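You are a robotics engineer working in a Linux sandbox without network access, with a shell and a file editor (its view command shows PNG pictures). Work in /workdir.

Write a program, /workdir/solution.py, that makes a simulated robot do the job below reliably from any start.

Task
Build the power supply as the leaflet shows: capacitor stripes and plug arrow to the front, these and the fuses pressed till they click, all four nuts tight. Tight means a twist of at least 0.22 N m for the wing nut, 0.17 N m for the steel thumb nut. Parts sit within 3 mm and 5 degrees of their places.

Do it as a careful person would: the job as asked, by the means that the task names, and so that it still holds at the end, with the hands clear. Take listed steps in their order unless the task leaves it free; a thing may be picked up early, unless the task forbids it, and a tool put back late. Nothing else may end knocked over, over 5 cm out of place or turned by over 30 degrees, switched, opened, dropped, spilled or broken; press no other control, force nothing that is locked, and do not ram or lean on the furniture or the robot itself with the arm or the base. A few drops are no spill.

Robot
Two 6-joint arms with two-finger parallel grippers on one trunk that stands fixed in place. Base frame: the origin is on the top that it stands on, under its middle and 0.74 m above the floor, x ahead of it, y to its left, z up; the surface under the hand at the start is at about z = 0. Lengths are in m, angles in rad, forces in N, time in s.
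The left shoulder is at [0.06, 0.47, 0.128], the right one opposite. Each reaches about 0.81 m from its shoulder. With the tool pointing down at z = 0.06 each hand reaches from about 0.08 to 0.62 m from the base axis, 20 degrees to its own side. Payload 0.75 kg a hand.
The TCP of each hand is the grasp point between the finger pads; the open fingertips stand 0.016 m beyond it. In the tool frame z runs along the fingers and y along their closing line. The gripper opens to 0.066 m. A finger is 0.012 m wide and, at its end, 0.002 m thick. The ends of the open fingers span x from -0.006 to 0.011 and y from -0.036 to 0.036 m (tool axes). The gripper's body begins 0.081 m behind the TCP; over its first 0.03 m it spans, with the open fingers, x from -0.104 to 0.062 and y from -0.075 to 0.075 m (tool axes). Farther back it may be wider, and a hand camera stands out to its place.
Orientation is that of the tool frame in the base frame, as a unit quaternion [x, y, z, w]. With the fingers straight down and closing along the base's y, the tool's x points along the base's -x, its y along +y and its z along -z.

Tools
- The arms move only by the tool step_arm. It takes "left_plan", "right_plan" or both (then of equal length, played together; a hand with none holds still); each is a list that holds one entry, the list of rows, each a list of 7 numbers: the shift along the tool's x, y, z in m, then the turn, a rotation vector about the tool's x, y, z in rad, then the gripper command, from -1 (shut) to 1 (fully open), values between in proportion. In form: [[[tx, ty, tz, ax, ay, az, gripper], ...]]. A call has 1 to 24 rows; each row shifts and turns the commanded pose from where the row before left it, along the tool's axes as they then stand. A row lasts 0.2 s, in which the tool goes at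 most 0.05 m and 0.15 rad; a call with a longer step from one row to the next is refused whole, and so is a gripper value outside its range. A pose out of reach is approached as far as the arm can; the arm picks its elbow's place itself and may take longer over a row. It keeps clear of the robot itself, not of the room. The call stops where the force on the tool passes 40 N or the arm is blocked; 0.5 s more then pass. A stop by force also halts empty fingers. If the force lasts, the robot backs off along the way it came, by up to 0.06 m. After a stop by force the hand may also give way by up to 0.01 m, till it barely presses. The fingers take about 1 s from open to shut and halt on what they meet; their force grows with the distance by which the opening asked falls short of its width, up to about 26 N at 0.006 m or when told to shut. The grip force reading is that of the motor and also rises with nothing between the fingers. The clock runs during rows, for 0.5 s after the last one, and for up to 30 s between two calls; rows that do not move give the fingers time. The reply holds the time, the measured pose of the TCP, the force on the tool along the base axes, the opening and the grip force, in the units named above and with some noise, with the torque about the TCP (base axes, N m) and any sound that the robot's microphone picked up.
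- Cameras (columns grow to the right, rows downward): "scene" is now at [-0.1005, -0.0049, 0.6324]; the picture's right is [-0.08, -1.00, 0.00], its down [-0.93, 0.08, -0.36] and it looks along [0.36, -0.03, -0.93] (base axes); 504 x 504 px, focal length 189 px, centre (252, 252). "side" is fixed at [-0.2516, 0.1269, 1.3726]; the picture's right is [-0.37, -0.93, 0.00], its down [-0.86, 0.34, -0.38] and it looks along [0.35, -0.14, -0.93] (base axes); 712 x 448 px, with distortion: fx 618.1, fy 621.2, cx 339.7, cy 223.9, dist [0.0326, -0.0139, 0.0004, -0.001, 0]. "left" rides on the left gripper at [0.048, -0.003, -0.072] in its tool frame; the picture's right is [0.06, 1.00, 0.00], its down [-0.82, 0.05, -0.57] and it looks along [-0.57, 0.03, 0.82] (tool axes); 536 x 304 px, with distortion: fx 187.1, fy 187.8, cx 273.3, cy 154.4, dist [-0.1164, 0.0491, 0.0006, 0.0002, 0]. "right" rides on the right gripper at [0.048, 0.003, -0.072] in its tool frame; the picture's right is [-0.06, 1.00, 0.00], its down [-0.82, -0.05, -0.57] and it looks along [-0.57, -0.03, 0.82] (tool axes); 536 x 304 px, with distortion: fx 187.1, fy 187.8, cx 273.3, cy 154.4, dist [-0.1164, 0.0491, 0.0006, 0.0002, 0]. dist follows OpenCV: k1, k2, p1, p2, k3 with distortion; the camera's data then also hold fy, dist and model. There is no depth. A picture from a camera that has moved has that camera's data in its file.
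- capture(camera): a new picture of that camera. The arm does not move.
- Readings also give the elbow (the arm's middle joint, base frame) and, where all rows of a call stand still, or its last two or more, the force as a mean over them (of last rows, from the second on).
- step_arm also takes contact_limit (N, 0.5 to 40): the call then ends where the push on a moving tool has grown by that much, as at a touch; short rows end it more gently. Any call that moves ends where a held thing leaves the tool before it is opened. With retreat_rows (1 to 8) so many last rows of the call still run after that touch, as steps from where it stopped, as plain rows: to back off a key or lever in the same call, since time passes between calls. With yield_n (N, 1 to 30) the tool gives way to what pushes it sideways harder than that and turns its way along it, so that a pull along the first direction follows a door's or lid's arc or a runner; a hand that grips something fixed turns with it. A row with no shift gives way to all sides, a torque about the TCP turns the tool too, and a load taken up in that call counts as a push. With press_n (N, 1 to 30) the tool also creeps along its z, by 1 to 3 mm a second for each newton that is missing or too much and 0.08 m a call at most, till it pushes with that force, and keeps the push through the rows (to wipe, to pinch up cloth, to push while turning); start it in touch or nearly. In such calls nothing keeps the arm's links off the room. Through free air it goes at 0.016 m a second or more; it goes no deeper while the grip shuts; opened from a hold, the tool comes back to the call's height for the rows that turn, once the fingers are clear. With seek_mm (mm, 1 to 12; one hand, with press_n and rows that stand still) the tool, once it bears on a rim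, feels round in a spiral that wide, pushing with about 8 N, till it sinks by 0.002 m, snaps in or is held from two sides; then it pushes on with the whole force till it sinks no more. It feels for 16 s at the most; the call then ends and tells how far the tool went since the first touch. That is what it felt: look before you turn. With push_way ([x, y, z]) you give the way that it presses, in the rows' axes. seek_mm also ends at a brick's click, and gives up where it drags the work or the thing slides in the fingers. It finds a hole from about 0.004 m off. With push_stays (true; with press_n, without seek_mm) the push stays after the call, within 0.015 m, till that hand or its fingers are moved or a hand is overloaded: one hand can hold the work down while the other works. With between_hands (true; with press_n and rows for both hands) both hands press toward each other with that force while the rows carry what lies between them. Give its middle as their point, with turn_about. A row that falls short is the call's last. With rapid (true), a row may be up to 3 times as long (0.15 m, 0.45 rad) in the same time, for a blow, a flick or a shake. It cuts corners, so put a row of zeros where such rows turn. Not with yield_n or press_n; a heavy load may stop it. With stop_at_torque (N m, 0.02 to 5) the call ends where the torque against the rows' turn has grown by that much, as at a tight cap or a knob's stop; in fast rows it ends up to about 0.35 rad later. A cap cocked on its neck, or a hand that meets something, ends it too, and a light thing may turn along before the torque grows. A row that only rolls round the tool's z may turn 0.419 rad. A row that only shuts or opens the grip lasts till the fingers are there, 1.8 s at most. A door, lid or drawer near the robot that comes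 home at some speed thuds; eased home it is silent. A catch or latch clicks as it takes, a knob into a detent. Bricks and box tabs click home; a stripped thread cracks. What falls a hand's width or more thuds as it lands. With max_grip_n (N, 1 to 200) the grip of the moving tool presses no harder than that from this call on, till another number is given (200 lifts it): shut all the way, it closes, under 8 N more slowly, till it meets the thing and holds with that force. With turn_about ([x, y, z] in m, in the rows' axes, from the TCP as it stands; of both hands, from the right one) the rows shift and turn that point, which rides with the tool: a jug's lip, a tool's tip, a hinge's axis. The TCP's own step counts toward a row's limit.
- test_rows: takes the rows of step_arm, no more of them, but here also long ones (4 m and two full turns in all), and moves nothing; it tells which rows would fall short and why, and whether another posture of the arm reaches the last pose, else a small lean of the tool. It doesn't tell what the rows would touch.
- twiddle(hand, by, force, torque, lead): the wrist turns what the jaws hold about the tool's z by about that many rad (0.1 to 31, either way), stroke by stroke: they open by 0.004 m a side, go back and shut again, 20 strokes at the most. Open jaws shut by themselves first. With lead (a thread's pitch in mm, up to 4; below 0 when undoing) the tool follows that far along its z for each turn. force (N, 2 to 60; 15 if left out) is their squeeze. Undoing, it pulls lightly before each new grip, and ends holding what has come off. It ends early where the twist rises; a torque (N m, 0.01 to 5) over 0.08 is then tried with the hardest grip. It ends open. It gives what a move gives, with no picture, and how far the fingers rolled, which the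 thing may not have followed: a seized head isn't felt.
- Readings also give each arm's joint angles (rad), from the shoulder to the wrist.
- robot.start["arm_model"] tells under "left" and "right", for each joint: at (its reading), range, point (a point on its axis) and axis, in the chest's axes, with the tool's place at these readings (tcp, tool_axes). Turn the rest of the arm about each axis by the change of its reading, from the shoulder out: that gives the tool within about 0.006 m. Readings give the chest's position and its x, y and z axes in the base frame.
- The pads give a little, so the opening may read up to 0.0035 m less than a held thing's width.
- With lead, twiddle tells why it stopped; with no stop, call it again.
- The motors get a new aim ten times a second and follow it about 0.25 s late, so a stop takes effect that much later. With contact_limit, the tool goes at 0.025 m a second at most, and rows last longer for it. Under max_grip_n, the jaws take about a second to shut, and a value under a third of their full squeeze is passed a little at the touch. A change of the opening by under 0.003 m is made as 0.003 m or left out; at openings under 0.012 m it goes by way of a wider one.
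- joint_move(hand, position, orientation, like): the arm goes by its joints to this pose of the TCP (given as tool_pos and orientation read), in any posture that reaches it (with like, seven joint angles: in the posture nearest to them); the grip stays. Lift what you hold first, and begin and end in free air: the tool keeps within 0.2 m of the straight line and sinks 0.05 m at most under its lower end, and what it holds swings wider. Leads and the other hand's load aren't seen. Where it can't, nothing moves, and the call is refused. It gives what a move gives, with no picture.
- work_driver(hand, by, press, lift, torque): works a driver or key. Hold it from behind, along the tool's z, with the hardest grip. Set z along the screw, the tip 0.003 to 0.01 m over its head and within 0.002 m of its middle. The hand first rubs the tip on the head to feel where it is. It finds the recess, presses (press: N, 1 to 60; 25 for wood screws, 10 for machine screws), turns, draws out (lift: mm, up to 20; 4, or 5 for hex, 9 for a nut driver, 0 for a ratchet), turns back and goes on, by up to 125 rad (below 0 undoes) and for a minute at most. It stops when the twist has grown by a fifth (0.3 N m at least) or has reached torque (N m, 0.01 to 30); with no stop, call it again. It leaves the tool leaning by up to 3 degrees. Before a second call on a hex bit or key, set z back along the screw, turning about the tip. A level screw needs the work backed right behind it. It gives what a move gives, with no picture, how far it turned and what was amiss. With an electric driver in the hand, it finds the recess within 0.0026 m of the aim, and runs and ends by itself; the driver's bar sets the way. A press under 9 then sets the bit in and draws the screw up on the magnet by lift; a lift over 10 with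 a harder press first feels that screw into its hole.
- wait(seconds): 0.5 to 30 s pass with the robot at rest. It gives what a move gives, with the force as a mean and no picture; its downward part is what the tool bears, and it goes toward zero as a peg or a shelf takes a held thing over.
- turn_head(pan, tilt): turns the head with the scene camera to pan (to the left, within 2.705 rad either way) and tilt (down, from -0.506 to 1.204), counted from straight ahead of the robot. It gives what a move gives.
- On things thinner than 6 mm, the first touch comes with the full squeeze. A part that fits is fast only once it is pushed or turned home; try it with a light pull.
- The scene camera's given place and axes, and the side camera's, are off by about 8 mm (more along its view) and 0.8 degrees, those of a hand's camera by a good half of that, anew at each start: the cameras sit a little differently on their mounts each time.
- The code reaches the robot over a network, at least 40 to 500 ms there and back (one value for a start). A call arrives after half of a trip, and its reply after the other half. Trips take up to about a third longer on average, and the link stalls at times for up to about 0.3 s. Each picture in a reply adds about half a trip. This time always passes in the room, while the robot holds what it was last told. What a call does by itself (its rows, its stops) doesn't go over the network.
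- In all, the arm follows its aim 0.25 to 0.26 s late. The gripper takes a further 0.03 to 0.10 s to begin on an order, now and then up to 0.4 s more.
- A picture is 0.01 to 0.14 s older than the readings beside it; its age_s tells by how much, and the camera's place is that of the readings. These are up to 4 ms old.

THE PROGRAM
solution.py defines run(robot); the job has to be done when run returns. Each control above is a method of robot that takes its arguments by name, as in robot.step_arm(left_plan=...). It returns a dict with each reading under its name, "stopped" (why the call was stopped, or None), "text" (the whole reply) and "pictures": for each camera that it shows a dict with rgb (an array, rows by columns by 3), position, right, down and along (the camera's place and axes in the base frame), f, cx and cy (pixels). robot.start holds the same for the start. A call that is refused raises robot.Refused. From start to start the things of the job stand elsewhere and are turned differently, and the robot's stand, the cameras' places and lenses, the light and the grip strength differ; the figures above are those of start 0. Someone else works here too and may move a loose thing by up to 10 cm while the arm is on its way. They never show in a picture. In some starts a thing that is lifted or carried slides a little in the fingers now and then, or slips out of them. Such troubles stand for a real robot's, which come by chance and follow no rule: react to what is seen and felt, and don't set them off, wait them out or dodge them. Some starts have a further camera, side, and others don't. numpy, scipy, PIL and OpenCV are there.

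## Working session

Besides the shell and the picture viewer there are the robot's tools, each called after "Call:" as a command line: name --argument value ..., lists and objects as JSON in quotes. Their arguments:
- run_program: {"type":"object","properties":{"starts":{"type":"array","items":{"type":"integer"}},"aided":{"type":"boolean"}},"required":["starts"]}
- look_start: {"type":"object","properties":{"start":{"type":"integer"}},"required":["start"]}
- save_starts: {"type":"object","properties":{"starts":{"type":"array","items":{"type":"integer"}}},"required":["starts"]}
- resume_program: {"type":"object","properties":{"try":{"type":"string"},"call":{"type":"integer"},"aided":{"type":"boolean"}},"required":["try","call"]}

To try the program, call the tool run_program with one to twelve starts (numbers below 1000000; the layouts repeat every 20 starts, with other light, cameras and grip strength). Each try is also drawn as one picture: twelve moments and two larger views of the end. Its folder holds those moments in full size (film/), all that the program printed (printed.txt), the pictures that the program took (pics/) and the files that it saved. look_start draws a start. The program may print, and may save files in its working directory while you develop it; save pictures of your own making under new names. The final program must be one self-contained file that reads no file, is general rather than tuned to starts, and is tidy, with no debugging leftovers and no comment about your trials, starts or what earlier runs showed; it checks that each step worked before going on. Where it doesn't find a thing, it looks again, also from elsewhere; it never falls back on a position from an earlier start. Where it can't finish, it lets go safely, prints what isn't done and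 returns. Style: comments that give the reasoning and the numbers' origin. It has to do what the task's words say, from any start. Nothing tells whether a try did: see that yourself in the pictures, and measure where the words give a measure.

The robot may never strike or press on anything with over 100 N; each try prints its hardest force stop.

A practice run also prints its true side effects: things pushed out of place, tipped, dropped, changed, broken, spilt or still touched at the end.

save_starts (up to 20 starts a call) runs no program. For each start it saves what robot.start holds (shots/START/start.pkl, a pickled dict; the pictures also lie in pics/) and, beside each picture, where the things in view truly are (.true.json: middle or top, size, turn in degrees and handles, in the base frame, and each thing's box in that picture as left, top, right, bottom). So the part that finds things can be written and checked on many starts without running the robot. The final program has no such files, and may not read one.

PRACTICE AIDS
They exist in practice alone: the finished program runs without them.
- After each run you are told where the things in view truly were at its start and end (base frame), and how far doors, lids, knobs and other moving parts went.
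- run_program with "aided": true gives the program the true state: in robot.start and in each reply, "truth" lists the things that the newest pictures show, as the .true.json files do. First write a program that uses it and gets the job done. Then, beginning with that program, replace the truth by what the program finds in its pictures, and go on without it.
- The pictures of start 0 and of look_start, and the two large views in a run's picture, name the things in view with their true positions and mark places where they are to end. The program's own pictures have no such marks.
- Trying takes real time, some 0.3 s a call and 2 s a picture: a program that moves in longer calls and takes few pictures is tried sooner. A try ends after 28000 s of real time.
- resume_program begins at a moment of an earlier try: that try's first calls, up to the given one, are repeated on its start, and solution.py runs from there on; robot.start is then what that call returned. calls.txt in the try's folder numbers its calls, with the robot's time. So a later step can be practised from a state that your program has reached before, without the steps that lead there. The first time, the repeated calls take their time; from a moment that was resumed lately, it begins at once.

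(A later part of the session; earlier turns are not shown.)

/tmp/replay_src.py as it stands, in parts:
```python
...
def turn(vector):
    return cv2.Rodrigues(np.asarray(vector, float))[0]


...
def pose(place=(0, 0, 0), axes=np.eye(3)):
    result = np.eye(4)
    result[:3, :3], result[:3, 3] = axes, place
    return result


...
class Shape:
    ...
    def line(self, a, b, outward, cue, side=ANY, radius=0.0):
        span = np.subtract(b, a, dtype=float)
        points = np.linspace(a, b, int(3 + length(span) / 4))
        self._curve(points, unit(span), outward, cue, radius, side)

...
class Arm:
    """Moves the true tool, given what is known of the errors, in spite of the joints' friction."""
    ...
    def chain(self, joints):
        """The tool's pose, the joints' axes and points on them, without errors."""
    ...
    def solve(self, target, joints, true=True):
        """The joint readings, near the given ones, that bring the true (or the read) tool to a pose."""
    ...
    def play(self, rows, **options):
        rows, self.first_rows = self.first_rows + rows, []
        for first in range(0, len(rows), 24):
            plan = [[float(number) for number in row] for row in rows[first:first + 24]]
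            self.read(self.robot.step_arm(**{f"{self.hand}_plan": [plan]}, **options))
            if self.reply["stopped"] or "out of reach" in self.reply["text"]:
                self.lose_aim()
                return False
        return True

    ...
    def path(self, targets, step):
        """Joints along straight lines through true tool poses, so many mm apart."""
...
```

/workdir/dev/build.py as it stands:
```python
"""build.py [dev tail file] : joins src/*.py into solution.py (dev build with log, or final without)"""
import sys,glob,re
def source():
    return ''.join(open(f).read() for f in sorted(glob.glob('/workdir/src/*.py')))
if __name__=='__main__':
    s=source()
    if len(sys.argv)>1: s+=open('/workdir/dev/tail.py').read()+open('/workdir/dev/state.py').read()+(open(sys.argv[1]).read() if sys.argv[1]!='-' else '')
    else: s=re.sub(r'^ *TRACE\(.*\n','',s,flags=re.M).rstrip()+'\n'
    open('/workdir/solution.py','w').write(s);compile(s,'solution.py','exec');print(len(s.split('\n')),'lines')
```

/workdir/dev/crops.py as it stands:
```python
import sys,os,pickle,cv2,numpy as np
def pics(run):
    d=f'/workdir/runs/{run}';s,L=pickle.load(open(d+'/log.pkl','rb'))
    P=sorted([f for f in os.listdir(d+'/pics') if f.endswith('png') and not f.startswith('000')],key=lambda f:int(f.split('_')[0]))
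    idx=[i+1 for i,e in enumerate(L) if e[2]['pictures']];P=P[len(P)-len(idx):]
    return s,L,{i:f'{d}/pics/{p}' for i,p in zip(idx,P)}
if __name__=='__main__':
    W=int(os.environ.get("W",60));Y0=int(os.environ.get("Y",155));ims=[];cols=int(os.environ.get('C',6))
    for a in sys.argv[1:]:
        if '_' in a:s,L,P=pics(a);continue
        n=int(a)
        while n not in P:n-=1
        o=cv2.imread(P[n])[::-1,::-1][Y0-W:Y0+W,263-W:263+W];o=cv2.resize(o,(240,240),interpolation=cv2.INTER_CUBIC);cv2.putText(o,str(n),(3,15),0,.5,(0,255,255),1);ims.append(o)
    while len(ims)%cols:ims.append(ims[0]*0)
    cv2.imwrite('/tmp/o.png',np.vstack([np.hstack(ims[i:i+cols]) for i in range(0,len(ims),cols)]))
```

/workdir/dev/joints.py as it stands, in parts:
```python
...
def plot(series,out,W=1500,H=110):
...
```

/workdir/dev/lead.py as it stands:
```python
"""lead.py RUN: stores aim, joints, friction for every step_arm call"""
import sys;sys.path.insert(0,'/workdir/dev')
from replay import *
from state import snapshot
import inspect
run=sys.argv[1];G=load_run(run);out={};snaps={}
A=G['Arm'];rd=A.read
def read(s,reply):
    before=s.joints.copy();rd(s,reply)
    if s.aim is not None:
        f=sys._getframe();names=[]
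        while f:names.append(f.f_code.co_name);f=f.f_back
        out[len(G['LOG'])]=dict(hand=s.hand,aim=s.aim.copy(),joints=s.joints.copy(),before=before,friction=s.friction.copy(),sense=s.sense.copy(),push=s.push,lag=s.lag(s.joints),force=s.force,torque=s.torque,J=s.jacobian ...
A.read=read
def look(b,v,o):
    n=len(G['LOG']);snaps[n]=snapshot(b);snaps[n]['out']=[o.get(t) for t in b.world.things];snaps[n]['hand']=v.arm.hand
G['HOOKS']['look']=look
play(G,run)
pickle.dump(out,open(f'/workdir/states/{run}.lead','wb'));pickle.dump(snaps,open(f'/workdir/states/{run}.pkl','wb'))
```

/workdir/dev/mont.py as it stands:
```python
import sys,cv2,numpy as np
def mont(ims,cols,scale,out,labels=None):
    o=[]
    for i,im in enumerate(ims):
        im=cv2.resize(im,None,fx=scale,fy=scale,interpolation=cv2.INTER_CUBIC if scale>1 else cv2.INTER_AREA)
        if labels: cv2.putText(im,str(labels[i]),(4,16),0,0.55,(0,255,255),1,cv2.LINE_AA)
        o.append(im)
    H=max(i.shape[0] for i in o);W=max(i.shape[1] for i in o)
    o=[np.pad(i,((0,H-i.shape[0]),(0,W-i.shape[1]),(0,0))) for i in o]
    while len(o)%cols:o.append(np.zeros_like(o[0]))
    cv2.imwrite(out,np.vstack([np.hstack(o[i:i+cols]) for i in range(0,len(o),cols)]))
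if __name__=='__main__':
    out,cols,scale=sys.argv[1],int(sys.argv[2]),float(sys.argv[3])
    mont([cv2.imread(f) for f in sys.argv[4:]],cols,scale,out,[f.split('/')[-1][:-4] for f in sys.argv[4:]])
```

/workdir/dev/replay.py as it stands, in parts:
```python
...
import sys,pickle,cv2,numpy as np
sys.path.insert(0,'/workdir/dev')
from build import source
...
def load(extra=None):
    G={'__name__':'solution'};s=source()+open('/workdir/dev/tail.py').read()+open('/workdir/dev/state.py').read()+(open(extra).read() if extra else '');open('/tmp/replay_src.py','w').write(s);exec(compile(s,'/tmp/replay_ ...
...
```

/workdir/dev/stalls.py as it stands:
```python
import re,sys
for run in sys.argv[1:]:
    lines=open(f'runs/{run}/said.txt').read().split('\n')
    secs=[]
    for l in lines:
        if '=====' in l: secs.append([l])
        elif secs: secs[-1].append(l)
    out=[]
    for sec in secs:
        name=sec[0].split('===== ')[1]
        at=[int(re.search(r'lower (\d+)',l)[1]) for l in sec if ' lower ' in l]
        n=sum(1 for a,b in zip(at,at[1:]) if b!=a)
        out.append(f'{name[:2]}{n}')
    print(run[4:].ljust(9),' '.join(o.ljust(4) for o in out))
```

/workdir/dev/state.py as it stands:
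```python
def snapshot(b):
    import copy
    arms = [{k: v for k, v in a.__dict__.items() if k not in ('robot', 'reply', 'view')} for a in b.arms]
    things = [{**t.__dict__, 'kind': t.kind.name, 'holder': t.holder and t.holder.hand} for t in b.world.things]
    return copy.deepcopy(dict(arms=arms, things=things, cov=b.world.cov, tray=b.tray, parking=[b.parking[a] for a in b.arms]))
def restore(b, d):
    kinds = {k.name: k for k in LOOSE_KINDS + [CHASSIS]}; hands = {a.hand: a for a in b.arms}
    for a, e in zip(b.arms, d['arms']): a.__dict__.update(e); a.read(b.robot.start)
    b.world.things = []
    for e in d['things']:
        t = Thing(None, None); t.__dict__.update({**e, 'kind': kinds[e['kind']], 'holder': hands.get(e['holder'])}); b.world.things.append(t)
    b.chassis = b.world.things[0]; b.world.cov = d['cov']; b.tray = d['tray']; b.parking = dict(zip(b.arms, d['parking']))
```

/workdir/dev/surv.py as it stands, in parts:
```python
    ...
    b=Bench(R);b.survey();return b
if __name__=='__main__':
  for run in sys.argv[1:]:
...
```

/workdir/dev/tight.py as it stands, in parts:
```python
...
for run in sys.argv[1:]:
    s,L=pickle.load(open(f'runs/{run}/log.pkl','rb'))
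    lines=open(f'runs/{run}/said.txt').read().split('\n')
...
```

```bash
cd /workdir && cat > dev/showlead.py <<'E'
import pickle,sys,numpy as np
np.set_printoptions(precision=1,suppress=True,linewidth=200)
o=pickle.load(open(f'states/{sys.argv[1]}.lead','rb'));a,b=map(int,sys.argv[2:4]);last=None
f=lambda v,w=5:' '.join(f'{x:{w}.0f}' for x in v)
for n in sorted(o):
    e=o[n]
    if a<=n<=b:
        if last is None or n==a:print('fric',e['friction'],'sag',e['lag'][0]*1000,'fr',e['lag'][1]*1000,'dz/dq',e['J'][2]/1000)
        print(n,[x for x in e['names'] if x not in('read','play','send','follow','move','go')][0][:9].ljust(9),'z %5.1f'%e['tool'][2,3],'lead',f((e['aim']-e['joints'])*1000,3),'| dq',f((e['joints']-e['before'])*1000,3),'| F',f(e['force'],3))
    last=e
E
python3 dev/showlead.py 015_start7 373 420; python3 - <<'E'
import pickle,numpy as np
np.set_printoptions(precision=2,suppress=True,linewidth=200)
for s in range(6,18):
    o=pickle.load(open(f'/workdir/states/015_start{s}.lead','rb'))
    print(s,[[e for e in o.values() if e['hand']==h][-1]['friction'] for h in('left','right')])
E
```

```text
fric [1.1 1.  1.  1.3 1.  1.1] sag [  0.  -18.6  -4.    0.    0.    0. ] fr [ 2.5 15.7  6.3  1.8  3.9  2.6] dz/dq [-0.  -0.5 -0.3  0.   0.  -0. ]
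373 travel    z  71.5 lead  -0   6 -26   1   9  -3 | dq 101 745 -1115   3 380 112 | F  -2  -6  -1
375 bring     z  54.9 lead  -3  -2 -14   2   2  -8 | dq   1  20  20  -1 -37  -0 | F  -1  -2   1
377 step_down z  51.3 lead  -3  -7   2  -0 -11  -5 | dq  -3  13 -11   4  -9  -3 | F  -2  -4   0
378 step_down z  48.0 lead  -0 -18   7  -0  -6  -6 | dq   0   1  10  -2 -14   0 | F   1   3   0
379 step_down z  47.1 lead  -1 -10  10   1 -11  -5 | dq   0   0   2  -0  -4  -0 | F  -1  -2   1
380 lift      z  53.1 lead   0 -35  -5  -1  -1  -5 | dq  -1  -6  -9   2  18   0 | F   1   1  -3
382 step_down z  51.1 lead  -0 -19   5   1  -6  -6 | dq   0  -1   9  -2 -11   0 | F   2   5   1
383 step_down z  48.8 lead  -0  -2   5   3  -9  -6 | dq   0   2   3  -2  -3  -0 | F  -0  -1   2
384 step_down z  46.9 lead  -0  -3   9   1 -12  -4 | dq   0   4  -1   4  -2  -2 | F  -1  -2   1
385 step_down z  46.7 lead   0 -10  12  -4 -14  -1 | dq  -1   0   0   1  -3   0 | F  -1  -3   1
386 lift      z  52.5 lead   0 -38   0  -1  -2  -1 | dq   0  -1 -17  -4  20  -0 | F  -0   0  -3
388 step_down z  50.8 lead  -1 -34   8   2  -7  -2 | dq   1  -4  13  -2 -13   0 | F   0   2  -2
389 step_down z  44.8 lead  -2 -12  11   1 -11  -1 | dq  -1  11   0   4  -0  -2 | F  -4  -7  -1
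390 step_down z  44.3 lead   0 -37  18  -1 -18   0 | dq  -0  -0   2   0  -8   0 | F   2   4   1
391 lift      z  50.5 lead   0 -34  -4  -2  -2   1 | dq   0 -10  -4  -0  15  -0 | F   1   3  -3
393 step_down z  48.6 lead  -0 -10   6  -1 -10   0 | dq   0  -0   7  -0  -9   0 | F  -4  -4   0
394 step_down z  46.4 lead  -0  -4  10  -1  -9   0 | dq  -0   4  -1  -0  -6  -0 | F  -0   0   1
395 step_down z  46.7 lead  -0 -15  14  -1 -17   0 | dq  -0  -0  -0   0   2  -0 | F  -1  -3   0
396 lift      z  53.9 lead   2 -35  -0  -2  -3   3 | dq  -1  -4 -17   0  20  -2 | F   1   2  -1
398 step_down z  53.6 lead   4 -34  14  -2 -11   2 | dq   1  -5  10  -1  -8   4 | F   3   6  -0
399 lift      z  61.1 lead   1 -33  -4   3   1  -1 | dq   0  -4 -18  -4  23   0 | F   0   1  -2
401 step_down z  60.6 lead  -1 -35  15   5 -15  -5 | dq   0  -3   6  -0  -1   0 | F   5   7  -0
402 lift      z  69.0 lead   1 -28   4   3  -4  -1 | dq  -0  -1 -27   2  25  -0 | F   0  -0  -2
404 step_down z  67.4 lead   3 -37  15   1 -11  -2 | dq   2  -0   6   0  -5   2 | F   4   7  -0
405 lift      z  74.9 lead  -1 -38   6   1  -8  -3 | dq  -2  -2 -23  -0  27  -2 | F   1   2  -2
407 step_down z  73.2 lead   0 -36  13   1 -10  -0 | dq   1 -12  27   0 -18   0 | F   3   8  -1
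408 step_down z  72.9 lead   1 -21  16   3 -11  -0 | dq  -0  -0   1  -2  -4   0 | F   1   4   1
409 lift      z  79.6 lead   0  -7   3   3  -5  -0 | dq  -0   8 -37   2  35  -0 | F  -2  -6  -0
411 step_down z  78.4 lead   0 -39  19  -1 -13  -0 | dq   0  -2   8   2 -10  -0 | F   4   8   0
412 lift      z  87.8 lead   1 -39  14   4  -7   0 | dq  -0  -0 -31  -6  28   0 | F   1   2  -2
414 step_down z  85.4 lead   4 -39  15   1 -12   2 | dq   2  -9  24   6  -8   2 | F   4   7   1
415 step_down z  83.7 lead   3 -36  13  -3 -11   0 | dq   0  -1   7   0  -8   0 | F   4   7   1
416 step_down z  83.4 lead   2 -22  17  -0 -12   0 | dq  -0   0   0  -2  -4   0 | F   2   4   1
417 lift      z  90.1 lead  -3  -3  -3   3  -2  -5 | dq  -0   3 -28  -2  31  -0 | F  -3  -6  -1
419 step_down z  88.0 lead  -0 -34   8   3  -8  -2 | dq  -3 -11  27   2 -18  -4 | F   3   8  -0
420 step_down z  86.3 lead   2 -10   9  -1  -8  -2 | dq   0   1   4   2  -6   2 | F   1   0   1
6 [array([0.77, 1.04, 1.09, 1.16, 1.05, 1.31]), array([0.52, 0.92, 1.41, 1.2 , 1.2 , 0.97])]
7 [array([0.9 , 0.99, 1.3 , 1.16, 0.9 , 0.78]), array([0.86, 1.02, 1.03, 1.31, 1.05, 0.9 ])]
8 [array([0.83, 0.98, 1.29, 1.16, 1.3 , 1.1 ]), array([0.75, 0.98, 1.06, 0.91, 1.17, 0.68])]
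9 [array([0.94, 0.96, 1.35, 1.29, 1.03, 1.23]), array([0.93, 0.97, 1.32, 1.27, 1.1 , 1.17])]
10 [array([0.87, 1.08, 1.4 , 1.13, 1.25, 1.35]), array([1.12, 0.97, 1.23, 1.16, 1.  , 1.24])]
11 [array([0.86, 1.05, 1.18, 1.23, 0.82, 1.23]), array([0.92, 0.99, 1.25, 1.54, 1.13, 1.06])]
12 [array([1.  , 1.03, 0.98, 1.03, 1.14, 1.06]), array([0.86, 1.01, 1.25, 1.04, 1.03, 1.36])]
13 [array([0.58, 1.02, 1.4 , 1.24, 1.04, 1.06]), array([0.94, 1.03, 1.34, 1.31, 0.98, 0.94])]
14 [array([0.59, 0.89, 1.07, 1.2 , 0.92, 1.34]), array([1.48, 0.97, 1.23, 1.35, 1.22, 1.64])]
15 [array([1.2 , 0.99, 1.05, 1.17, 0.79, 1.38]), array([0.79, 0.94, 1.38, 1.06, 1.16, 1.1 ])]
16 [array([1.39, 1.04, 1.02, 1.1 , 0.88, 1.44]), array([0.94, 0.94, 1.2 , 1.23, 1.11, 1.15])]
17 [array([1.07, 1.  , 0.97, 1.37, 0.78, 1.59]), array([0.89, 1.06, 1.1 , 0.96, 1.01, 0.94])]
```

```bash
cd /workdir && export OMP_NUM_THREADS=1 OPENBLAS_NUM_THREADS=1 && cat > dev/pure.py <<'E'
import sys;sys.path.insert(0,'/workdir/dev')
from replay import *
G=load();globals().update({k:G[k] for k in('pose','turn','inverse','Arm','Z')})
def pure(run,hand):
    """dead-reckoned commanded joints (no learning); after a stop the measured pose"""
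    s,L=pickle.load(open(f'runs/{run}/log.pkl','rb'))
    class R:start=s
    a=Arm(R,hand);F=a.chain(a.aim)[0];q=a.aim.copy();out={};seg=0
    for i,(n,k,o) in enumerate(L):
        if n=='step_arm' and hand+'_plan' in k:
            a.read(o)
            for r in k[hand+'_plan'][0]:F=F@pose(np.array(r[:3])*1000,turn(r[3:6]))
            if o['stopped'] or 'out of reach' in o['text']:F=a.chain(a.joints)[0];seg+=1
            q=a.solve(F,a.joints,true=False);out[i+1]=(q-a.joints,seg)
    return out
if __name__=='__main__':
    import matplotlib;matplotlib.use('Agg');import matplotlib.pyplot as plt
    runs=sys.argv[1:];fig,ax=plt.subplots(3,len(runs),figsize=(16,9),squeeze=False)
    for c,run in enumerate(runs):
        p=pure(run,'right');o=pickle.load(open(f'states/{run}.lead','rb'));N=[n for n in p if n>300]
        for r,j in enumerate((1,2,4)):
            col=['r' if (o[n]['joints']-o[n]['before'])[j]>.003 else 'b' if (o[n]['joints']-o[n]['before'])[j]<-.003 else 'gray' for n in N]
            ax[r,c].scatter(N,[1000*(p[n][0][j]-o[n]['lag'][0][j]) for n in N],c=col,s=9);ax[r,c].plot(N,[1000*(p[n][0][j]-(o[n]['aim']-o[n]['joints'])[j]) for n in N],'g',lw=.8);ax[r,c].set_ylim(-40,40);ax[r,c].grid()
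    plt.tight_layout();plt.savefig('/tmp/o.png',dpi=80)
E
python3 -c "import matplotlib" && python3 dev/pure.py 015_start7 015_start10
```

```text
Traceback (most recent call last):
  File "<string>", line 1, in <module>
    import matplotlib
ModuleNotFoundError: No module named 'matplotlib'
```

```bash
cd /workdir && export OMP_NUM_THREADS=1 OPENBLAS_NUM_THREADS=1 && python3 - <<'E'
s=open('dev/pure.py').read();s=s[:s.index("if __name__")]+'''if __name__=='__main__':
    cols=[]
    for run in sys.argv[1:]:
        p=pure(run,'right');o=pickle.load(open(f'states/{run}.lead','rb'));N=[n for n in p if n>300];rows=[]
        for j in (1,2,4):
            im=np.full((280,760,3),255,np.uint8);P=lambda n,v:(int((n-310)*1.6),int(140-v*3500))
            for v in range(-30,31,10):cv2.line(im,P(310,v/1e3),P(999,v/1e3),(200,200,200) if v else (0,0,0))
            for n in range(350,800,50):cv2.putText(im,str(n),P(n-8,-.038),0,.4,(0,0,0))
            for n in N:
                d=(o[n]['joints']-o[n]['before'])[j]
                cv2.circle(im,P(n,p[n][0][j]-o[n]['lag'][0][j]),2,(0,0,255) if d>.003 else (255,0,0) if d<-.003 else (130,130,130),-1)
                cv2.circle(im,P(n,p[n][0][j]-(o[n]['aim']-o[n]['joints'])[j]),1,(0,180,0),-1)
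            rows.append(im)
        cols.append(np.vstack(rows))
    cv2.imwrite('/tmp/o.png',np.hstack(cols))
'''
open('dev/pure.py','w').write(s)
E
python3 dev/pure.py 015_start7 015_start10
```

```text
(no output)
```

View /tmp/o.png

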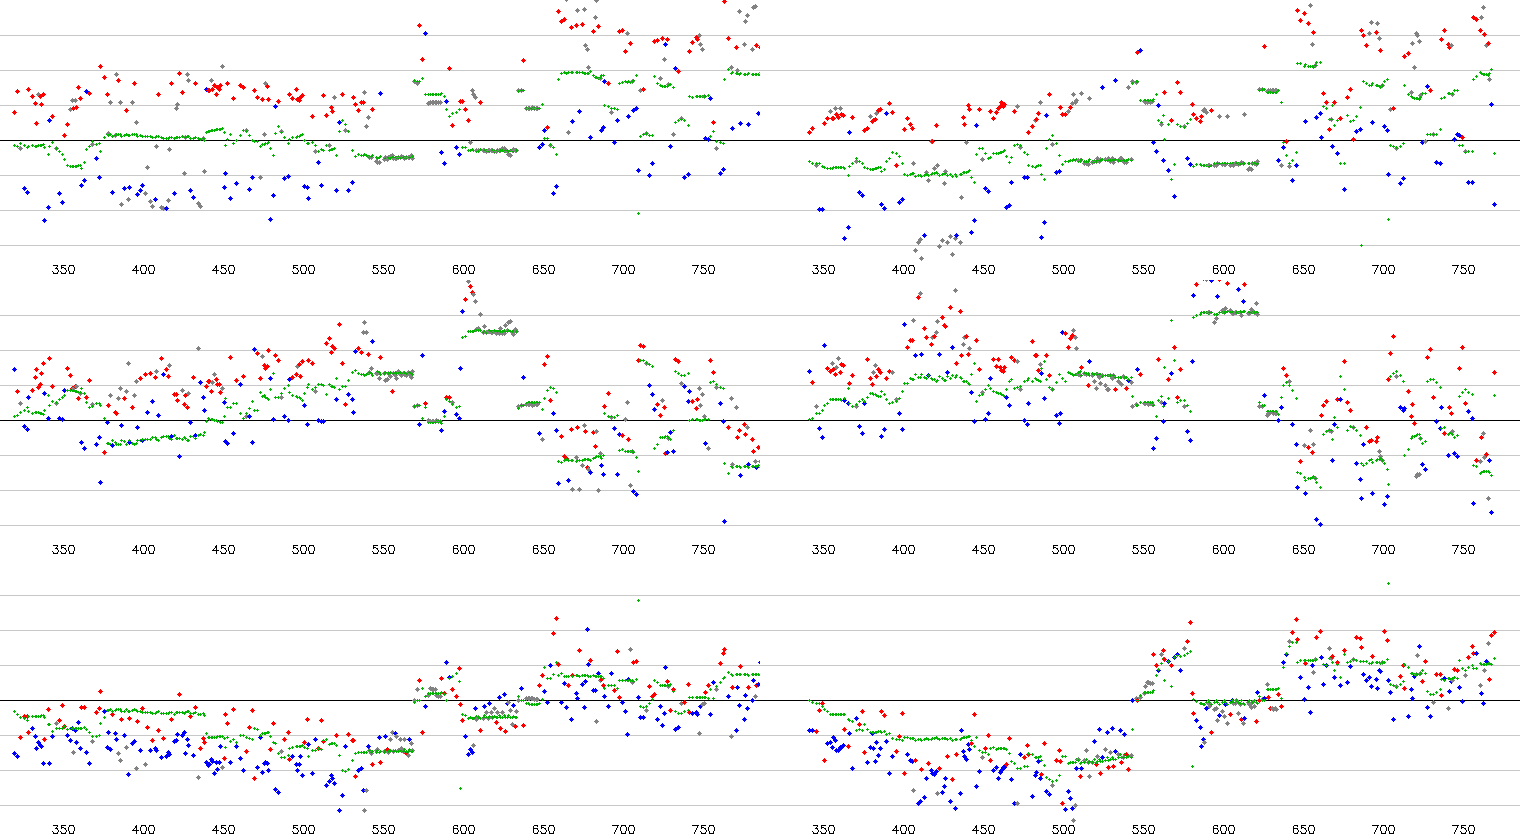

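```bash
cd /workdir && python3 - <<'E'
import re,pickle,numpy as np,collections
np.set_printoptions(precision=1,suppress=True,linewidth=200)
free=collections.defaultdict(list)
for s in range(6,18):
    o=pickle.load(open(f'states/015_start{s}.lead','rb'));k=0
    for l in open(f'runs/015_start{s}/said.txt'):
        if '=====' in l:name=l.split('===== ')[1].strip();k+=1
        m=re.match(r'\[(\d+) \d+s\]   lower (\d+) \[(.*?)\]',l)
        if m:
            n=int(m[1]);off=np.array(m[3].split(),float);e=o[n]
            free[name,'STALL' in l].append((s,n,k,off[2],e['force'][2]))
for (name,st),v in sorted(free.items()):
    v=np.array(v)
    if st:print(name,'STALL',' '.join(f'{h:.1f}:{f:.0f}' for s,n,k,h,f in sorted(v.tolist(),key=lambda r:r[3])))
    else:print(name,'free',len(v),np.percentile(v[:,4],[0,5,25,50,75,95,100]))
E
```

```text
board free 45 [-1.9 -0.6  0.4  0.8  1.2  4.3  5.1]
board STALL 0.0:4 2.9:0 3.6:0 4.8:1
capacitor free 47 [-1.1  0.1  0.7  1.5  2.2  4.5 11.2]
capacitor STALL 0.9:5 1.3:6 1.3:-1 3.6:2
clamp disc free 51 [-1.5  0.3  1.1  1.6  2.1  4.5  6.5]
fuse free 85 [-1.   0.7  1.5  2.   3.7  6.2 13.1]
fuse STALL 3.0:8 3.1:7 3.1:8 3.2:6 3.2:12 3.3:5 3.3:6 3.7:6 3.7:6 3.8:11 3.8:7 4.1:7 4.4:4 4.4:9 4.6:6 4.8:8 5.0:7 5.1:7 5.6:7 5.7:9 5.9:8 5.9:6 6.6:7 6.7:4 6.8:7 7.0:7 7.1:7 7.2:6 7.2:6 7.2:5 7.2:7 7.3:5 7.4:4 9.1:2
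pad free 185 [-0.5  0.6  1.2  1.7  2.2  3.8 13.1]
pad STALL 40.1:12 40.2:13
plug free 27 [0.3 1.  1.8 2.5 3.9 6.6 6.7]
plug STALL 4.0:12 4.5:9 4.5:11 4.8:8 5.0:9 5.3:7 5.3:9 5.7:7 5.8:6 5.8:6 5.9:6 5.9:6 6.0:5 9.1:1 10.6:1
spacer free 345 [-1.7 -0.2  1.2  1.7  2.2  5.1 11.7]
spacer STALL 8.2:0 10.0:1 10.8:1 10.9:0 12.0:2 12.4:1 12.4:0 12.8:1 14.7:-1 18.2:2 18.5:0 18.9:1 19.3:-0 19.3:2 19.7:9 19.9:0 20.8:2 21.2:-0 24.8:1 25.9:2 26.2:-0 27.1:1 33.1:-0 38.6:1 44.0:0 44.9:2 49.1:1 50.4:0 51.7:0 58.6:0
thumb nut free 45 [-0.1  0.5  1.2  1.7  5.3  7.8 12.6]
thumb nut STALL 4.5:14 4.5:9 4.6:13 4.6:14 4.6:11 4.7:12 4.7:13 4.8:10 4.8:8 4.8:13 4.8:8 4.8:7 4.9:10 5.0:6 5.0:8 5.1:13 5.1:8 6.7:9 6.9:11
transformer free 226 [-3.8 -2.7 -1.8 -1.4 -0.9  1.6  7.2]
transformer STALL 0.2:10 0.3:1 25.4:-2 32.4:-1 33.8:-1 40.0:-1
wing nut free 27 [ 0.6  0.8  1.4  3.9  5.5 10.3 10.6]
wing nut STALL 5.0:15 5.4:8 5.9:11 6.0:13 6.1:6 6.2:8 6.2:15 6.2:10 6.2:13 6.3:12 6.3:14 6.3:14 6.3:14 6.4:7 6.4:12 6.5:15 6.6:10 6.6:12 6.6:12 6.6:15 6.7:14 6.8:11 6.8:7 6.9:10
```

```bash
cd /workdir && export OMP_NUM_THREADS=1 OPENBLAS_NUM_THREADS=1 && cat > /tmp/prep.py <<'E'
import sys;sys.path.insert(0,'/workdir/dev')
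from pure import *
D=[]
for s in range(6,18):
    run=f'015_start{s}';o=pickle.load(open(f'states/{run}.lead','rb'))
    for h in('left','right'):
        p=pure(run,h);seq=[]
        for n in p:
            e=o[n];e['pure']=p[n][0];e['n']=n;e['s']=s
            J=e['J'].copy();J[:3]-=np.cross(J[3:].T,e['tool'][:3,3]).T;e['T']=J
            e['what']=[x for x in e['names'] if x not in('read','play','send','follow','move','go')][0]
            seq.append(e)
        D.append(seq)
pickle.dump(D,open('/tmp/D.pkl','wb'))
E
python3 /tmp/prep.py; cat > /tmp/kf.py <<'E'
import pickle,numpy as np,collections
np.set_printoptions(precision=2,suppress=True,linewidth=200)
D=pickle.load(open('/tmp/D.pkl','rb'))
SC=np.array([1.3,1.9,2.6,1.9,3.4,2.0])/1000
def run(q0=.0002,q1=.001,cart=0.,qc=0.,more=False,intend=False,clip=99,rot=0,full=False):
    R=[]
    for seq in D:
        c=np.zeros(6);fr=np.ones(6);P=np.diag(np.repeat([0,.25**2],6));first=True
        for i,e in enumerate(seq):
            T=e['T'];Ti=np.linalg.inv(T);sag,f=e['lag']
            if first or e['stopped']:
                sl=T*(.002,.01,.006,.003,.005,.005);P[:6,:6]+=sl@sl.T
                if e['stopped']:c=T@(-sag);continue
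                first=False
            if 'follow' not in e['names']:continue
            if i+1<len(seq) and np.allclose(seq[i+1]['aim'],e['aim']) and seq[i+1]['names']==e['names']:continue
            want=e['aim']-sag-f*e['friction']*e['sense']-e['before'];got=e['joints']-e['before']
            miss=e['pure']-Ti@c-sag-f*fr*e['sense']
            unf=e['what'] in('step_down','lift','bear','start_nut')
            free=e['force'][2]-min(e['push'],0)<3.2 and e['what'] not in('bear','start_nut')
            drv=(want*e['sense']>.004)&(abs(e['sense'])==1)
            if free and e['what'] in('step_down','approach','bring') and 'regrip' not in e['names']:R.append((e,miss,drv))
            if unf and not(more and free):continue
            slid=(got*e['sense']>.004)&(abs(e['sense'])==1)
            if intend:slid=slid|drv
            d=T*(q0+q1*min(abs(want)[:5].max(),1));P[:6,:6]+=d@d.T;P[:3,:3]+=np.eye(3)*qc**2
            H=np.hstack([Ti,np.diag(f*e['sense'])]);Ji=np.linalg.inv(e['J'])
            S=H@P@H.T+np.diag((SC+~slid*f)**2)+cart**2*Ti[:,:3]@Ti[:,:3].T+rot**2*Ji[:,3:]@Ji[:,3:].T
            K=P@H.T@np.linalg.inv(S);P-=K@S@K.T;c=c+K[:6]@miss;fr=np.clip(fr+K[6:]@miss,.4,2)
    if full:return R
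    M=np.array([m for e,m,d in R]);W=np.array([d for e,m,d in R]);C=np.array([e['J'][:3]@(m*d) for e,m,d in R])
    return np.sqrt((M**2*W).sum(0)/W.sum(0))*1000,np.sqrt((C**2).mean(0)),np.percentile(abs(C[:,2]),[90,99]),len(R)
if __name__=='__main__':
  for k in [{},dict(more=True),dict(more=True,intend=True),dict(more=True,intend=True,cart=.5),dict(more=True,intend=True,cart=1),dict(more=True,intend=True,cart=.5,qc=.1),dict(more=True,intend=True,cart=.5,qc=.3),dict(more=True,intend=True,cart=.5,q0=.0005),dict(more=True,intend=True,cart=.5,q1=0),dict(more=True,intend=True,cart=.5,q1=0,qc=.1),dict(more=True,intend=True,cart=.5,q1=0,q0=.0004)]:print(k,*run(**k))
E
python3 /tmp/kf.py
```

```text
{} [3.31 2.68 4.59 4.06 4.8  4.63] [0.42 0.63 1.19] [1.84 3.61] 1473
{'more': True} [3.28 2.6  3.93 3.86 4.16 4.52] [0.4  0.59 1.03] [1.67 3.03] 1473
{'more': True, 'intend': True} [3.23 2.52 3.81 3.51 4.12 4.3 ] [0.39 0.58 0.94] [1.53 2.62] 1473
{'more': True, 'intend': True, 'cart': 0.5} [3.48 2.49 3.95 3.5  4.17 4.48] [0.38 0.57 0.96] [1.54 2.82] 1473
{'more': True, 'intend': True, 'cart': 1} [4.38 2.53 4.26 3.52 4.3  4.91] [0.41 0.6  1.02] [1.61 2.91] 1473
{'more': True, 'intend': True, 'cart': 0.5, 'qc': 0.1} [3.37 2.49 3.78 3.51 4.05 4.44] [0.37 0.56 0.93] [1.51 2.79] 1473
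{'more': True, 'intend': True, 'cart': 0.5, 'qc': 0.3} [3.02 2.54 3.69 3.53 3.91 4.31] [0.38 0.59 0.9 ] [1.46 2.5 ] 1473
{'more': True, 'intend': True, 'cart': 0.5, 'q0': 0.0005} [3.34 2.49 3.83 3.29 4.   4.36] [0.37 0.56 0.93] [1.51 2.71] 1473
{'more': True, 'intend': True, 'cart': 0.5, 'q1': 0} [3.59 2.57 4.27 3.73 4.57 4.55] [0.4  0.6  1.02] [1.64 2.92] 1473
{'more': True, 'intend': True, 'cart': 0.5, 'q1': 0, 'qc': 0.1} [3.43 2.5  3.78 3.75 4.2  4.49] [0.38 0.57 0.93] [1.51 2.75] 1473
{'more': True, 'intend': True, 'cart': 0.5, 'q1': 0, 'q0': 0.0004} [3.49 2.51 3.96 3.55 4.21 4.45] [0.38 0.57 0.95] [1.55 2.81] 1473
```

```bash
cd /tmp && export OMP_NUM_THREADS=1 OPENBLAS_NUM_THREADS=1 && python3 - <<'E'
from kf import *
for k in [dict(qc=.3),dict(qc=.2),dict(qc=.5),dict(qc=.3,q0=.0005),dict(qc=.3,q0=.001),dict(qc=0,q0=.001),dict(qc=0,q0=.0006),dict(qc=.3,q0=.0005,q1=0),dict(qc=.3,q0=.0005,q1=.003),dict(qc=.3,q0=.0005,rot=.003),dict(qc=.3,q0=.0005,rot=.002,cart=.3),dict(qc=.5,q0=.0008,rot=.002,cart=.5)]:print(k,*run(more=True,intend=True,**k))
E
```

```text
{'qc': 0.3} [3.01 2.62 3.79 3.55 3.9  4.21] [0.4  0.64 0.92] [1.51 2.58] 1473
{'qc': 0.2} [3.07 2.57 3.73 3.54 3.93 4.23] [0.39 0.62 0.92] [1.5  2.61] 1473
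{'qc': 0.5} [3.03 2.72 3.9  3.56 3.9  4.2 ] [0.42 0.67 0.94] [1.52 2.6 ] 1473
{'qc': 0.3, 'q0': 0.0005} [3.04 2.65 3.8  3.32 3.88 4.18] [0.4  0.62 0.93] [1.49 2.62] 1473
{'qc': 0.3, 'q0': 0.001} [3.08 2.71 3.83 3.01 3.85 4.15] [0.4  0.61 0.94] [1.52 2.66] 1473
{'qc': 0, 'q0': 0.001} [3.13 2.64 3.8  3.   3.87 4.15] [0.39 0.59 0.95] [1.55 2.74] 1473
{'qc': 0, 'q0': 0.0006} [3.17 2.57 3.77 3.23 3.94 4.2 ] [0.39 0.58 0.94] [1.52 2.73] 1473
{'qc': 0.3, 'q0': 0.0005, 'q1': 0} [3.03 2.64 3.77 3.51 3.92 4.19] [0.4  0.64 0.92] [1.5  2.57] 1473
{'qc': 0.3, 'q0': 0.0005, 'q1': 0.003} [3.1  2.69 3.87 2.87 3.82 4.21] [0.42 0.62 0.95] [1.55 2.66] 1473
{'qc': 0.3, 'q0': 0.0005, 'rot': 0.003} [3.21 2.6  3.81 3.82 4.06 4.69] [0.39 0.57 0.91] [1.46 2.55] 1473
{'qc': 0.3, 'q0': 0.0005, 'rot': 0.002, 'cart': 0.3} [3.08 2.58 3.75 3.62 3.96 4.43] [0.38 0.57 0.9 ] [1.46 2.55] 1473
{'qc': 0.5, 'q0': 0.0008, 'rot': 0.002, 'cart': 0.5} [2.94 2.64 3.77 3.39 3.9  4.3 ] [0.38 0.58 0.9 ] [1.45 2.51] 1473
```

```bash
cd /workdir; awk '/===== fuse/{c++} /===== cap/{c=9} c==2' runs/015_start12/said.txt | cut -c1-130 | grep -v "height fuse 0.0" | head -100
```

```text
[627 1137s] ===== fuse
[631 1147s]   confirm True 0.33
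[631 1147s]   approach 0 [  0.07   0.54 -27.75]
[633 1149s]   approach 1 [0.41 0.54 0.41]
[633 1149s]   confirm True 0.37
[635 1152s]   taken True 5.2 [ 1.16  0.   10.83] [ 1.01 -0.02 10.81]
[637 1155s]   height fuse 0.5 0.19 0.17
[637 1155s]   lifted True 5.2 [ 1.01 -0.04 10.76] [-0.01 -0.16  0.4 ]
[643 1167s]   height fuse -1.0 0.19 0.14
[643 1167s]   over (True, True) [ 1.17 -0.53  9.39]
[644 1169s]   lower 0 [0.61 0.28 5.68] [0. 0. 2.] 
[645 1170s]   lower 0 [0.03 0.58 2.84] [-1.  0.  5.] 
[646 1172s]   bear 7 [-0.06  0.35  2.12] [ 0.  1. 10.]
[647 1174s]   bear 12 [ 0.15  0.24 -0.03] [ 1.  1. 13.]
[650 1177s]   left True (np.float64(0.0), np.float32(0.37019727)) [-0.22 -0.03  3.35]
[654 1185s]   bear 16 [0.36 0.48 3.12] [ 3.  6. 10.]
[655 1186s]   bear 23 [0.44 0.36 3.15] [ 2.  5. 18.]
[656 1188s]   bear 30 [0.35 0.28 3.14] [-1. -3. 27.]
[662 1196s]   bear 22 [0.57 0.55 2.91] [ 1.  1. 26.]
[663 1198s]   bear 29 [0.55 0.48 2.92] [ 1.  2. 26.]
[664 1200s]   bear 35 [0.55 0.48 2.92] [ 2.  5. 31.]
[666 1202s] MISHAP the fuse did not click
[667 1204s] free hand 0.0
[670 1208s]   confirm True 0.33
[670 1208s]   approach 0 [ -0.63  -1.11 -27.05]
[672 1211s]   approach 1 [-1.29  1.29 -0.86]
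[672 1211s]   confirm True 0.37
[674 1213s]   taken False 5.2 [1.47 0.   9.32] [1.47 0.   9.32]
[676 1216s]   lifted False 5.2 [1.47 0.   9.32] [0. 0. 0.]
[681 1222s]   over (True, True) [0.43 0.51 9.49]
[682 1225s]   lower 0 [-0.19  0.18  6.74] [-1.  1.  6.] 
[683 1226s]   lower 0 [-0.02  0.69  5.88] [-1.  0.  8.] STALL
[686 1230s]   lower 1 [-0.07 -1.73  8.39] [-0. -0.  2.] 
[687 1232s]   lower 1 [-0.28 -1.79  7.16] [-1. -3.  6.] STALL
[690 1236s]   lower 2 [-0.14 -0.9   8.22] [ 0. -1.  2.] 
[691 1237s]   lower 2 [-0.09 -0.21  6.44] [-1. -1.  7.] 
[692 1239s]   lower 2 [-0.26  0.24  5.68] [-1. -1.  9.] STALL
[694 1240s]   height fuse 0.5 0.19 0.17
[695 1243s]   lower 3 [ 0.15 -0.56  7.92] [-1. -3.  1.] 
[696 1244s]   lower 3 [ 0.12 -0.33  6.58] [0. 0. 7.] STALL
[698 1246s]   height fuse -0.5 0.2 0.16
[699 1248s]   lower 4 [-0.17 -0.94  8.33] [-0. -0.  1.] 
[700 1250s]   lower 4 [-0.02 -0.43  7.16] [-0.  0.  6.] STALL
[703 1254s]   lower 5 [-0.79 -0.77  9.83] [-2. -5.  1.] 
[704 1255s]   lower 5 [-0.03 -0.59  7.43] [-1. -1.  5.] 
[705 1257s]   lower 5 [ 0.28 -0.29  5.93] [-1. -2.  6.] STALL
[707 1258s]   height fuse -0.5 0.18 0.15
[708 1261s]   lower 6 [0.29 0.57 8.76] [-0.  0.  1.] 
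[709 1262s]   lower 6 [-0.01  1.04  7.27] [-0. -1.  5.] STALL
[711 1264s]   height fuse -0.5 0.22 0.18
[712 1266s]   lower 7 [-0.19 -0.77 10.14] [1. 0. 2.] 
[713 1268s]   lower 7 [ 0.13 -0.62  8.09] [0. 1. 3.] 
[714 1269s]   lower 7 [ 0.15 -0.15  6.97] [-1. -2.  7.] STALL
[717 1273s]   lower 8 [0.82 1.   9.6 ] [-2. -3.  1.] 
[718 1275s]   lower 8 [0.09 1.07 7.71] [-0.  0.  4.] 
[719 1276s]   lower 8 [0.02 1.25 6.84] [-0.  0.  7.] STALL
[722 1280s]   lower 9 [-0.34 -0.18 10.19] [0. 1. 2.] 
[723 1282s]   lower 9 [0.13 0.19 7.95] [1. 0. 4.] 
[724 1283s]   lower 9 [0.24 0.35 7.23] [1. 0. 7.] STALL
[727 1287s]   lower 10 [ 0.03 -1.16  9.71] [-0.  1.  2.] 
[728 1289s]   lower 10 [ 0.15 -0.89  7.9 ] [-0.  0.  2.] 
[729 1290s]   lower 10 [-0.   -0.39  7.08] [-1. -0.  7.] STALL
[732 1294s]   lower 11 [-0.36  0.46 10.43] [-3. -4. -1.] 
[733 1296s]   lower 11 [0.01 0.4  8.15] [-0.  1.  3.] 
[734 1298s]   lower 11 [0.31 0.65 7.21] [0. 0. 5.] STALL
[736 1299s]   height fuse -0.5 0.21 0.18
[737 1302s]   lower 12 [-0.63 -0.79 10.21] [1. 1. 0.] 
[738 1303s]   lower 12 [ 0.12 -1.21  7.93] [1. 1. 3.] 
[739 1305s]   lower 12 [ 0.03 -1.11  7.36] [-0. -1.  4.] STALL
[741 1306s]   height fuse -1.0 0.18 0.13
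[742 1309s]   lower 13 [ 0.81 -0.21 10.63] [0. 1. 2.] 
[743 1310s]   lower 13 [ 0.82 -0.53  7.87] [0. 2. 2.] 
[744 1312s]   lower 13 [0.19 0.06 6.73] [-0. -0.  4.] STALL
[746 1313s] MISHAP the fuse did not go down to its seat
[747 1316s] free hand 5.2
[768 1352s] FIND fuse [ 199.31 -161.85   11.18] [ 200.91 -161.91    8.13]
[770 1357s]   confirm True 0.33
[770 1357s]   approach 0 [ -1.05   0.55 -26.89]
[772 1360s]   approach 1 [-0.92  0.66 -1.24]
[772 1360s]   confirm True 0.36
[774 1362s]   taken True 5.2 [ 2.45  0.   13.08] [ 2.6  -0.07 13.07]
[776 1365s]   lifted True 5.2 [ 2.61 -0.06 13.  ] [-0.   -0.2   0.23]
[781 1374s]   over (True, True) [ 1.11  0.24 10.25]
[782 1376s]   lower 0 [1.04 0.32 7.09] [0. 0. 2.] 
[783 1378s]   lower 0 [0.23 1.1  4.58] [0. 0. 5.] 
[784 1379s]   lower 0 [0.39 1.09 3.77] [-0. -0. 11.] STALL
[786 1381s]   height fuse 1.0 0.21 0.15
[787 1383s]   lower 1 [0.09 1.48 9.11] [0. 2. 2.] STALL
[789 1385s]   height fuse -0.5 0.23 0.21
[790 1387s]   lower 2 [ 0.11  0.32 11.88] [1. 3. 1.] 
[791 1389s]   lower 2 [-0.28 -0.68  8.07] [0. 1. 2.] 
[792 1390s]   lower 2 [ 0.3  -0.63  5.23] [1. 1. 4.] 
[793 1392s]   lower 2 [ 0.22 -0.55  4.43] [-2. -1.  9.] STALL
[794 1394s]   bear 7 [ 0.23 -0.34  3.96] [-2. -5.  9.]
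[795 1395s]   bear 12 [ 0.26 -0.45  3.91] [3. 6. 8.]
[798 1399s]   left True (np.float64(0.0), np.float32(0.34478387)) [ 0.1  -0.06  3.09]
[802 1406s]    >> heard: snap
[802 1406s]   bear 16 [ 2.62 -0.31  1.63] [ 4.  6. 13.]
```

```bash
cd /workdir && W=50 Y=160 C=6 python3 dev/crops.py 015_start12 643 650 658 666 670 672 674 676 681 685 746 781 786 789 798 809 015_start10 660 662 664 665 666 680 682 684; awk '/===== fuse/{c++} /===== cap/{c=9} c==2' runs/015_start10/said.txt | cut -c1-130 | head -12; grep -B3 -A3 "no longer" runs/015_start10/said.txt
```

```text
[659 1042s] ===== fuse
[663 1051s]   confirm True 0.39
[663 1051s]   approach 0 [  0.01  -0.75 -25.74]
[665 1053s]   approach 1 [0.27 0.68 1.16]
[665 1053s]   confirm True 0.44
[666 1060s] MISHAP the fingers missed the fuse
[667 1061s] free hand 7.7
[676 1074s] FIND fuse [ 183.4  -285.33   16.03] [ 183.84 -285.5    15.92]
[678 1081s]   confirm True 0.44
[678 1081s]   approach 0 [  0.32  -0.39 -26.03]
[680 1084s]   approach 1 [-0.73  0.36  0.55]
[680 1084s]   confirm True 0.4
[555 871s]   tighten 0.28 [0.36 0.3  0.27] 22.1 [ 3.16 -0.05 20.55]
[557 873s] ===== thumb nut
[560 878s]   confirm False 0.21
[560 878s] MISHAP the thumb nut is no longer where it was
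[561 881s] free hand 38.2
[570 893s] FIND thumb nut [ 185.85 -171.4     4.94] [ 185.89 -172.02    4.89]
[572 897s]   confirm True 0.39
```

View /tmp/o.png

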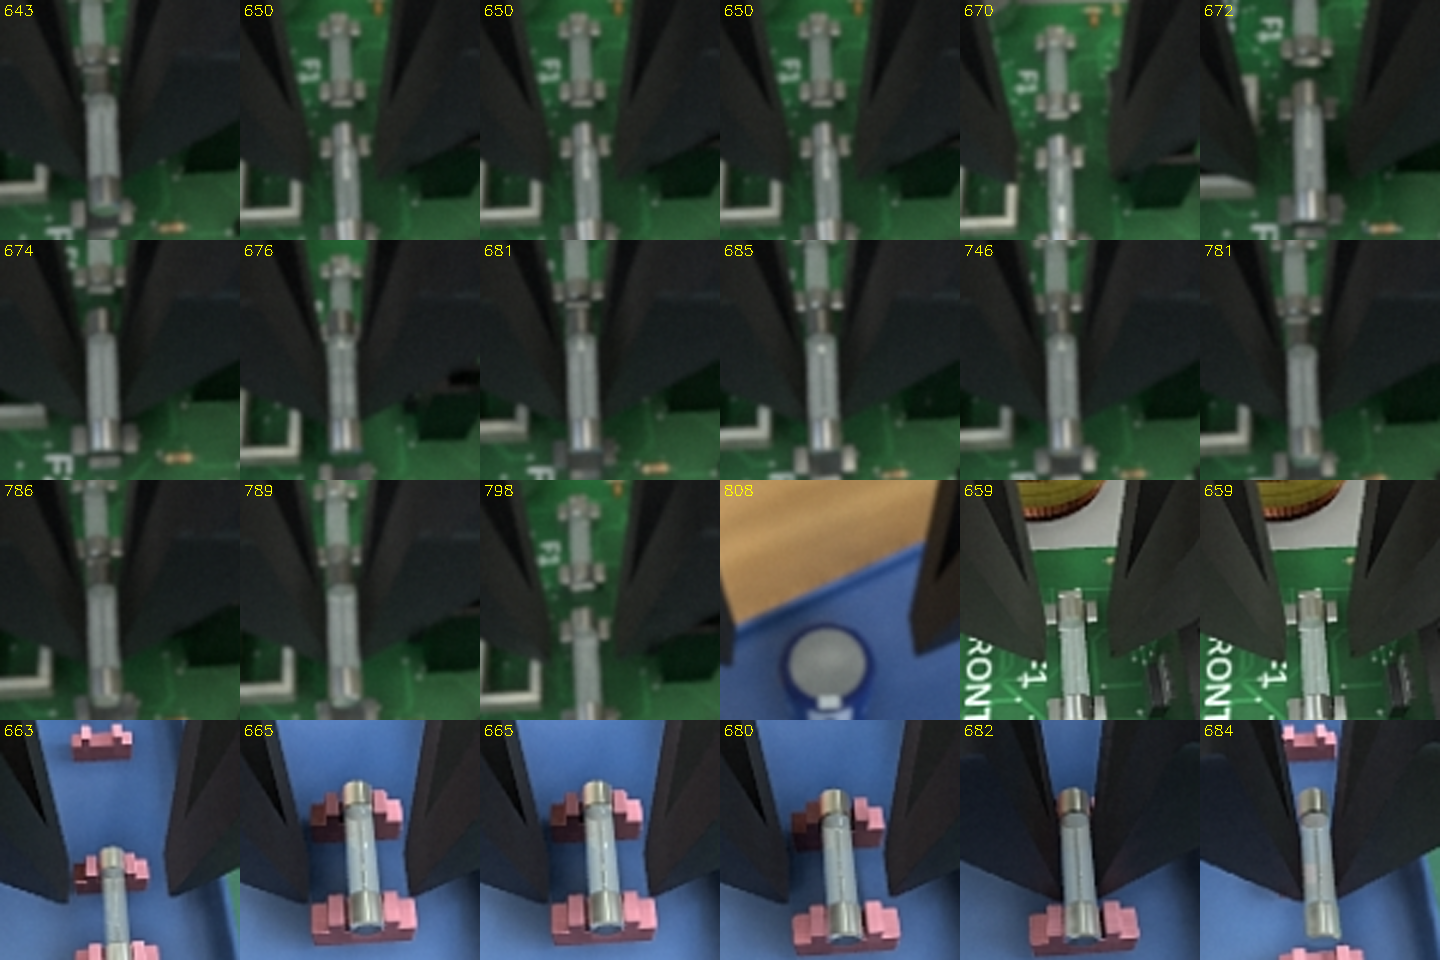

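```bash
cd /workdir && python3 - <<'E'
import re,pickle,numpy as np
for s in range(6,17):
    name=None;row=[]
    for l in list(open(f'runs/015_start{s}/said.txt')):
        if '=====' in l:
            if name=='fuse':print(s,' '.join(row)[:330])
            name=l.split('===== ')[1].strip();row=[]
        V=[np.array(x.split(),float) for x in re.findall(r'\[([-\d. ]+)\]',l)]
        f=lambda v:'/'.join(f'{x:.1f}' for x in v)
        if 'lifted' in l:row.append('H'+f(V[0][[0,2]]))
        if 'height' in l and float(l.split()[4])!=0:row.append('h'+l.split()[4])
        if ' lower ' in l and V[1][2]>3.2:row.append(f(V[0])+f':{V[1][2]:.0f}')
        if ' bear ' in l:row.append(f'b{l.split()[3]}'+'='+f(V[0][1:]))
        if 'snap' in l:row.append('SNAP')
        if ' left ' in l:row.append('LEFT')
s,L=pickle.load(open('runs/015_start10/log.pkl','rb'))
for n in (664,666,667,681):print(n,np.round(L[n-1][1]['right_plan'][0],4).tolist()[-3:],{k[6:]:v for k,v in L[n-1][2].items() if k in('right_tool_pos','right_grip_width','right_gripper_force','right_contact_force','right_torque')},L[n-1][2]['time_s'])
E
```

```text
Traceback (most recent call last):
  File "<stdin>", line 11, in <module>
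ValueError: could not convert string to float: 'disc'
```

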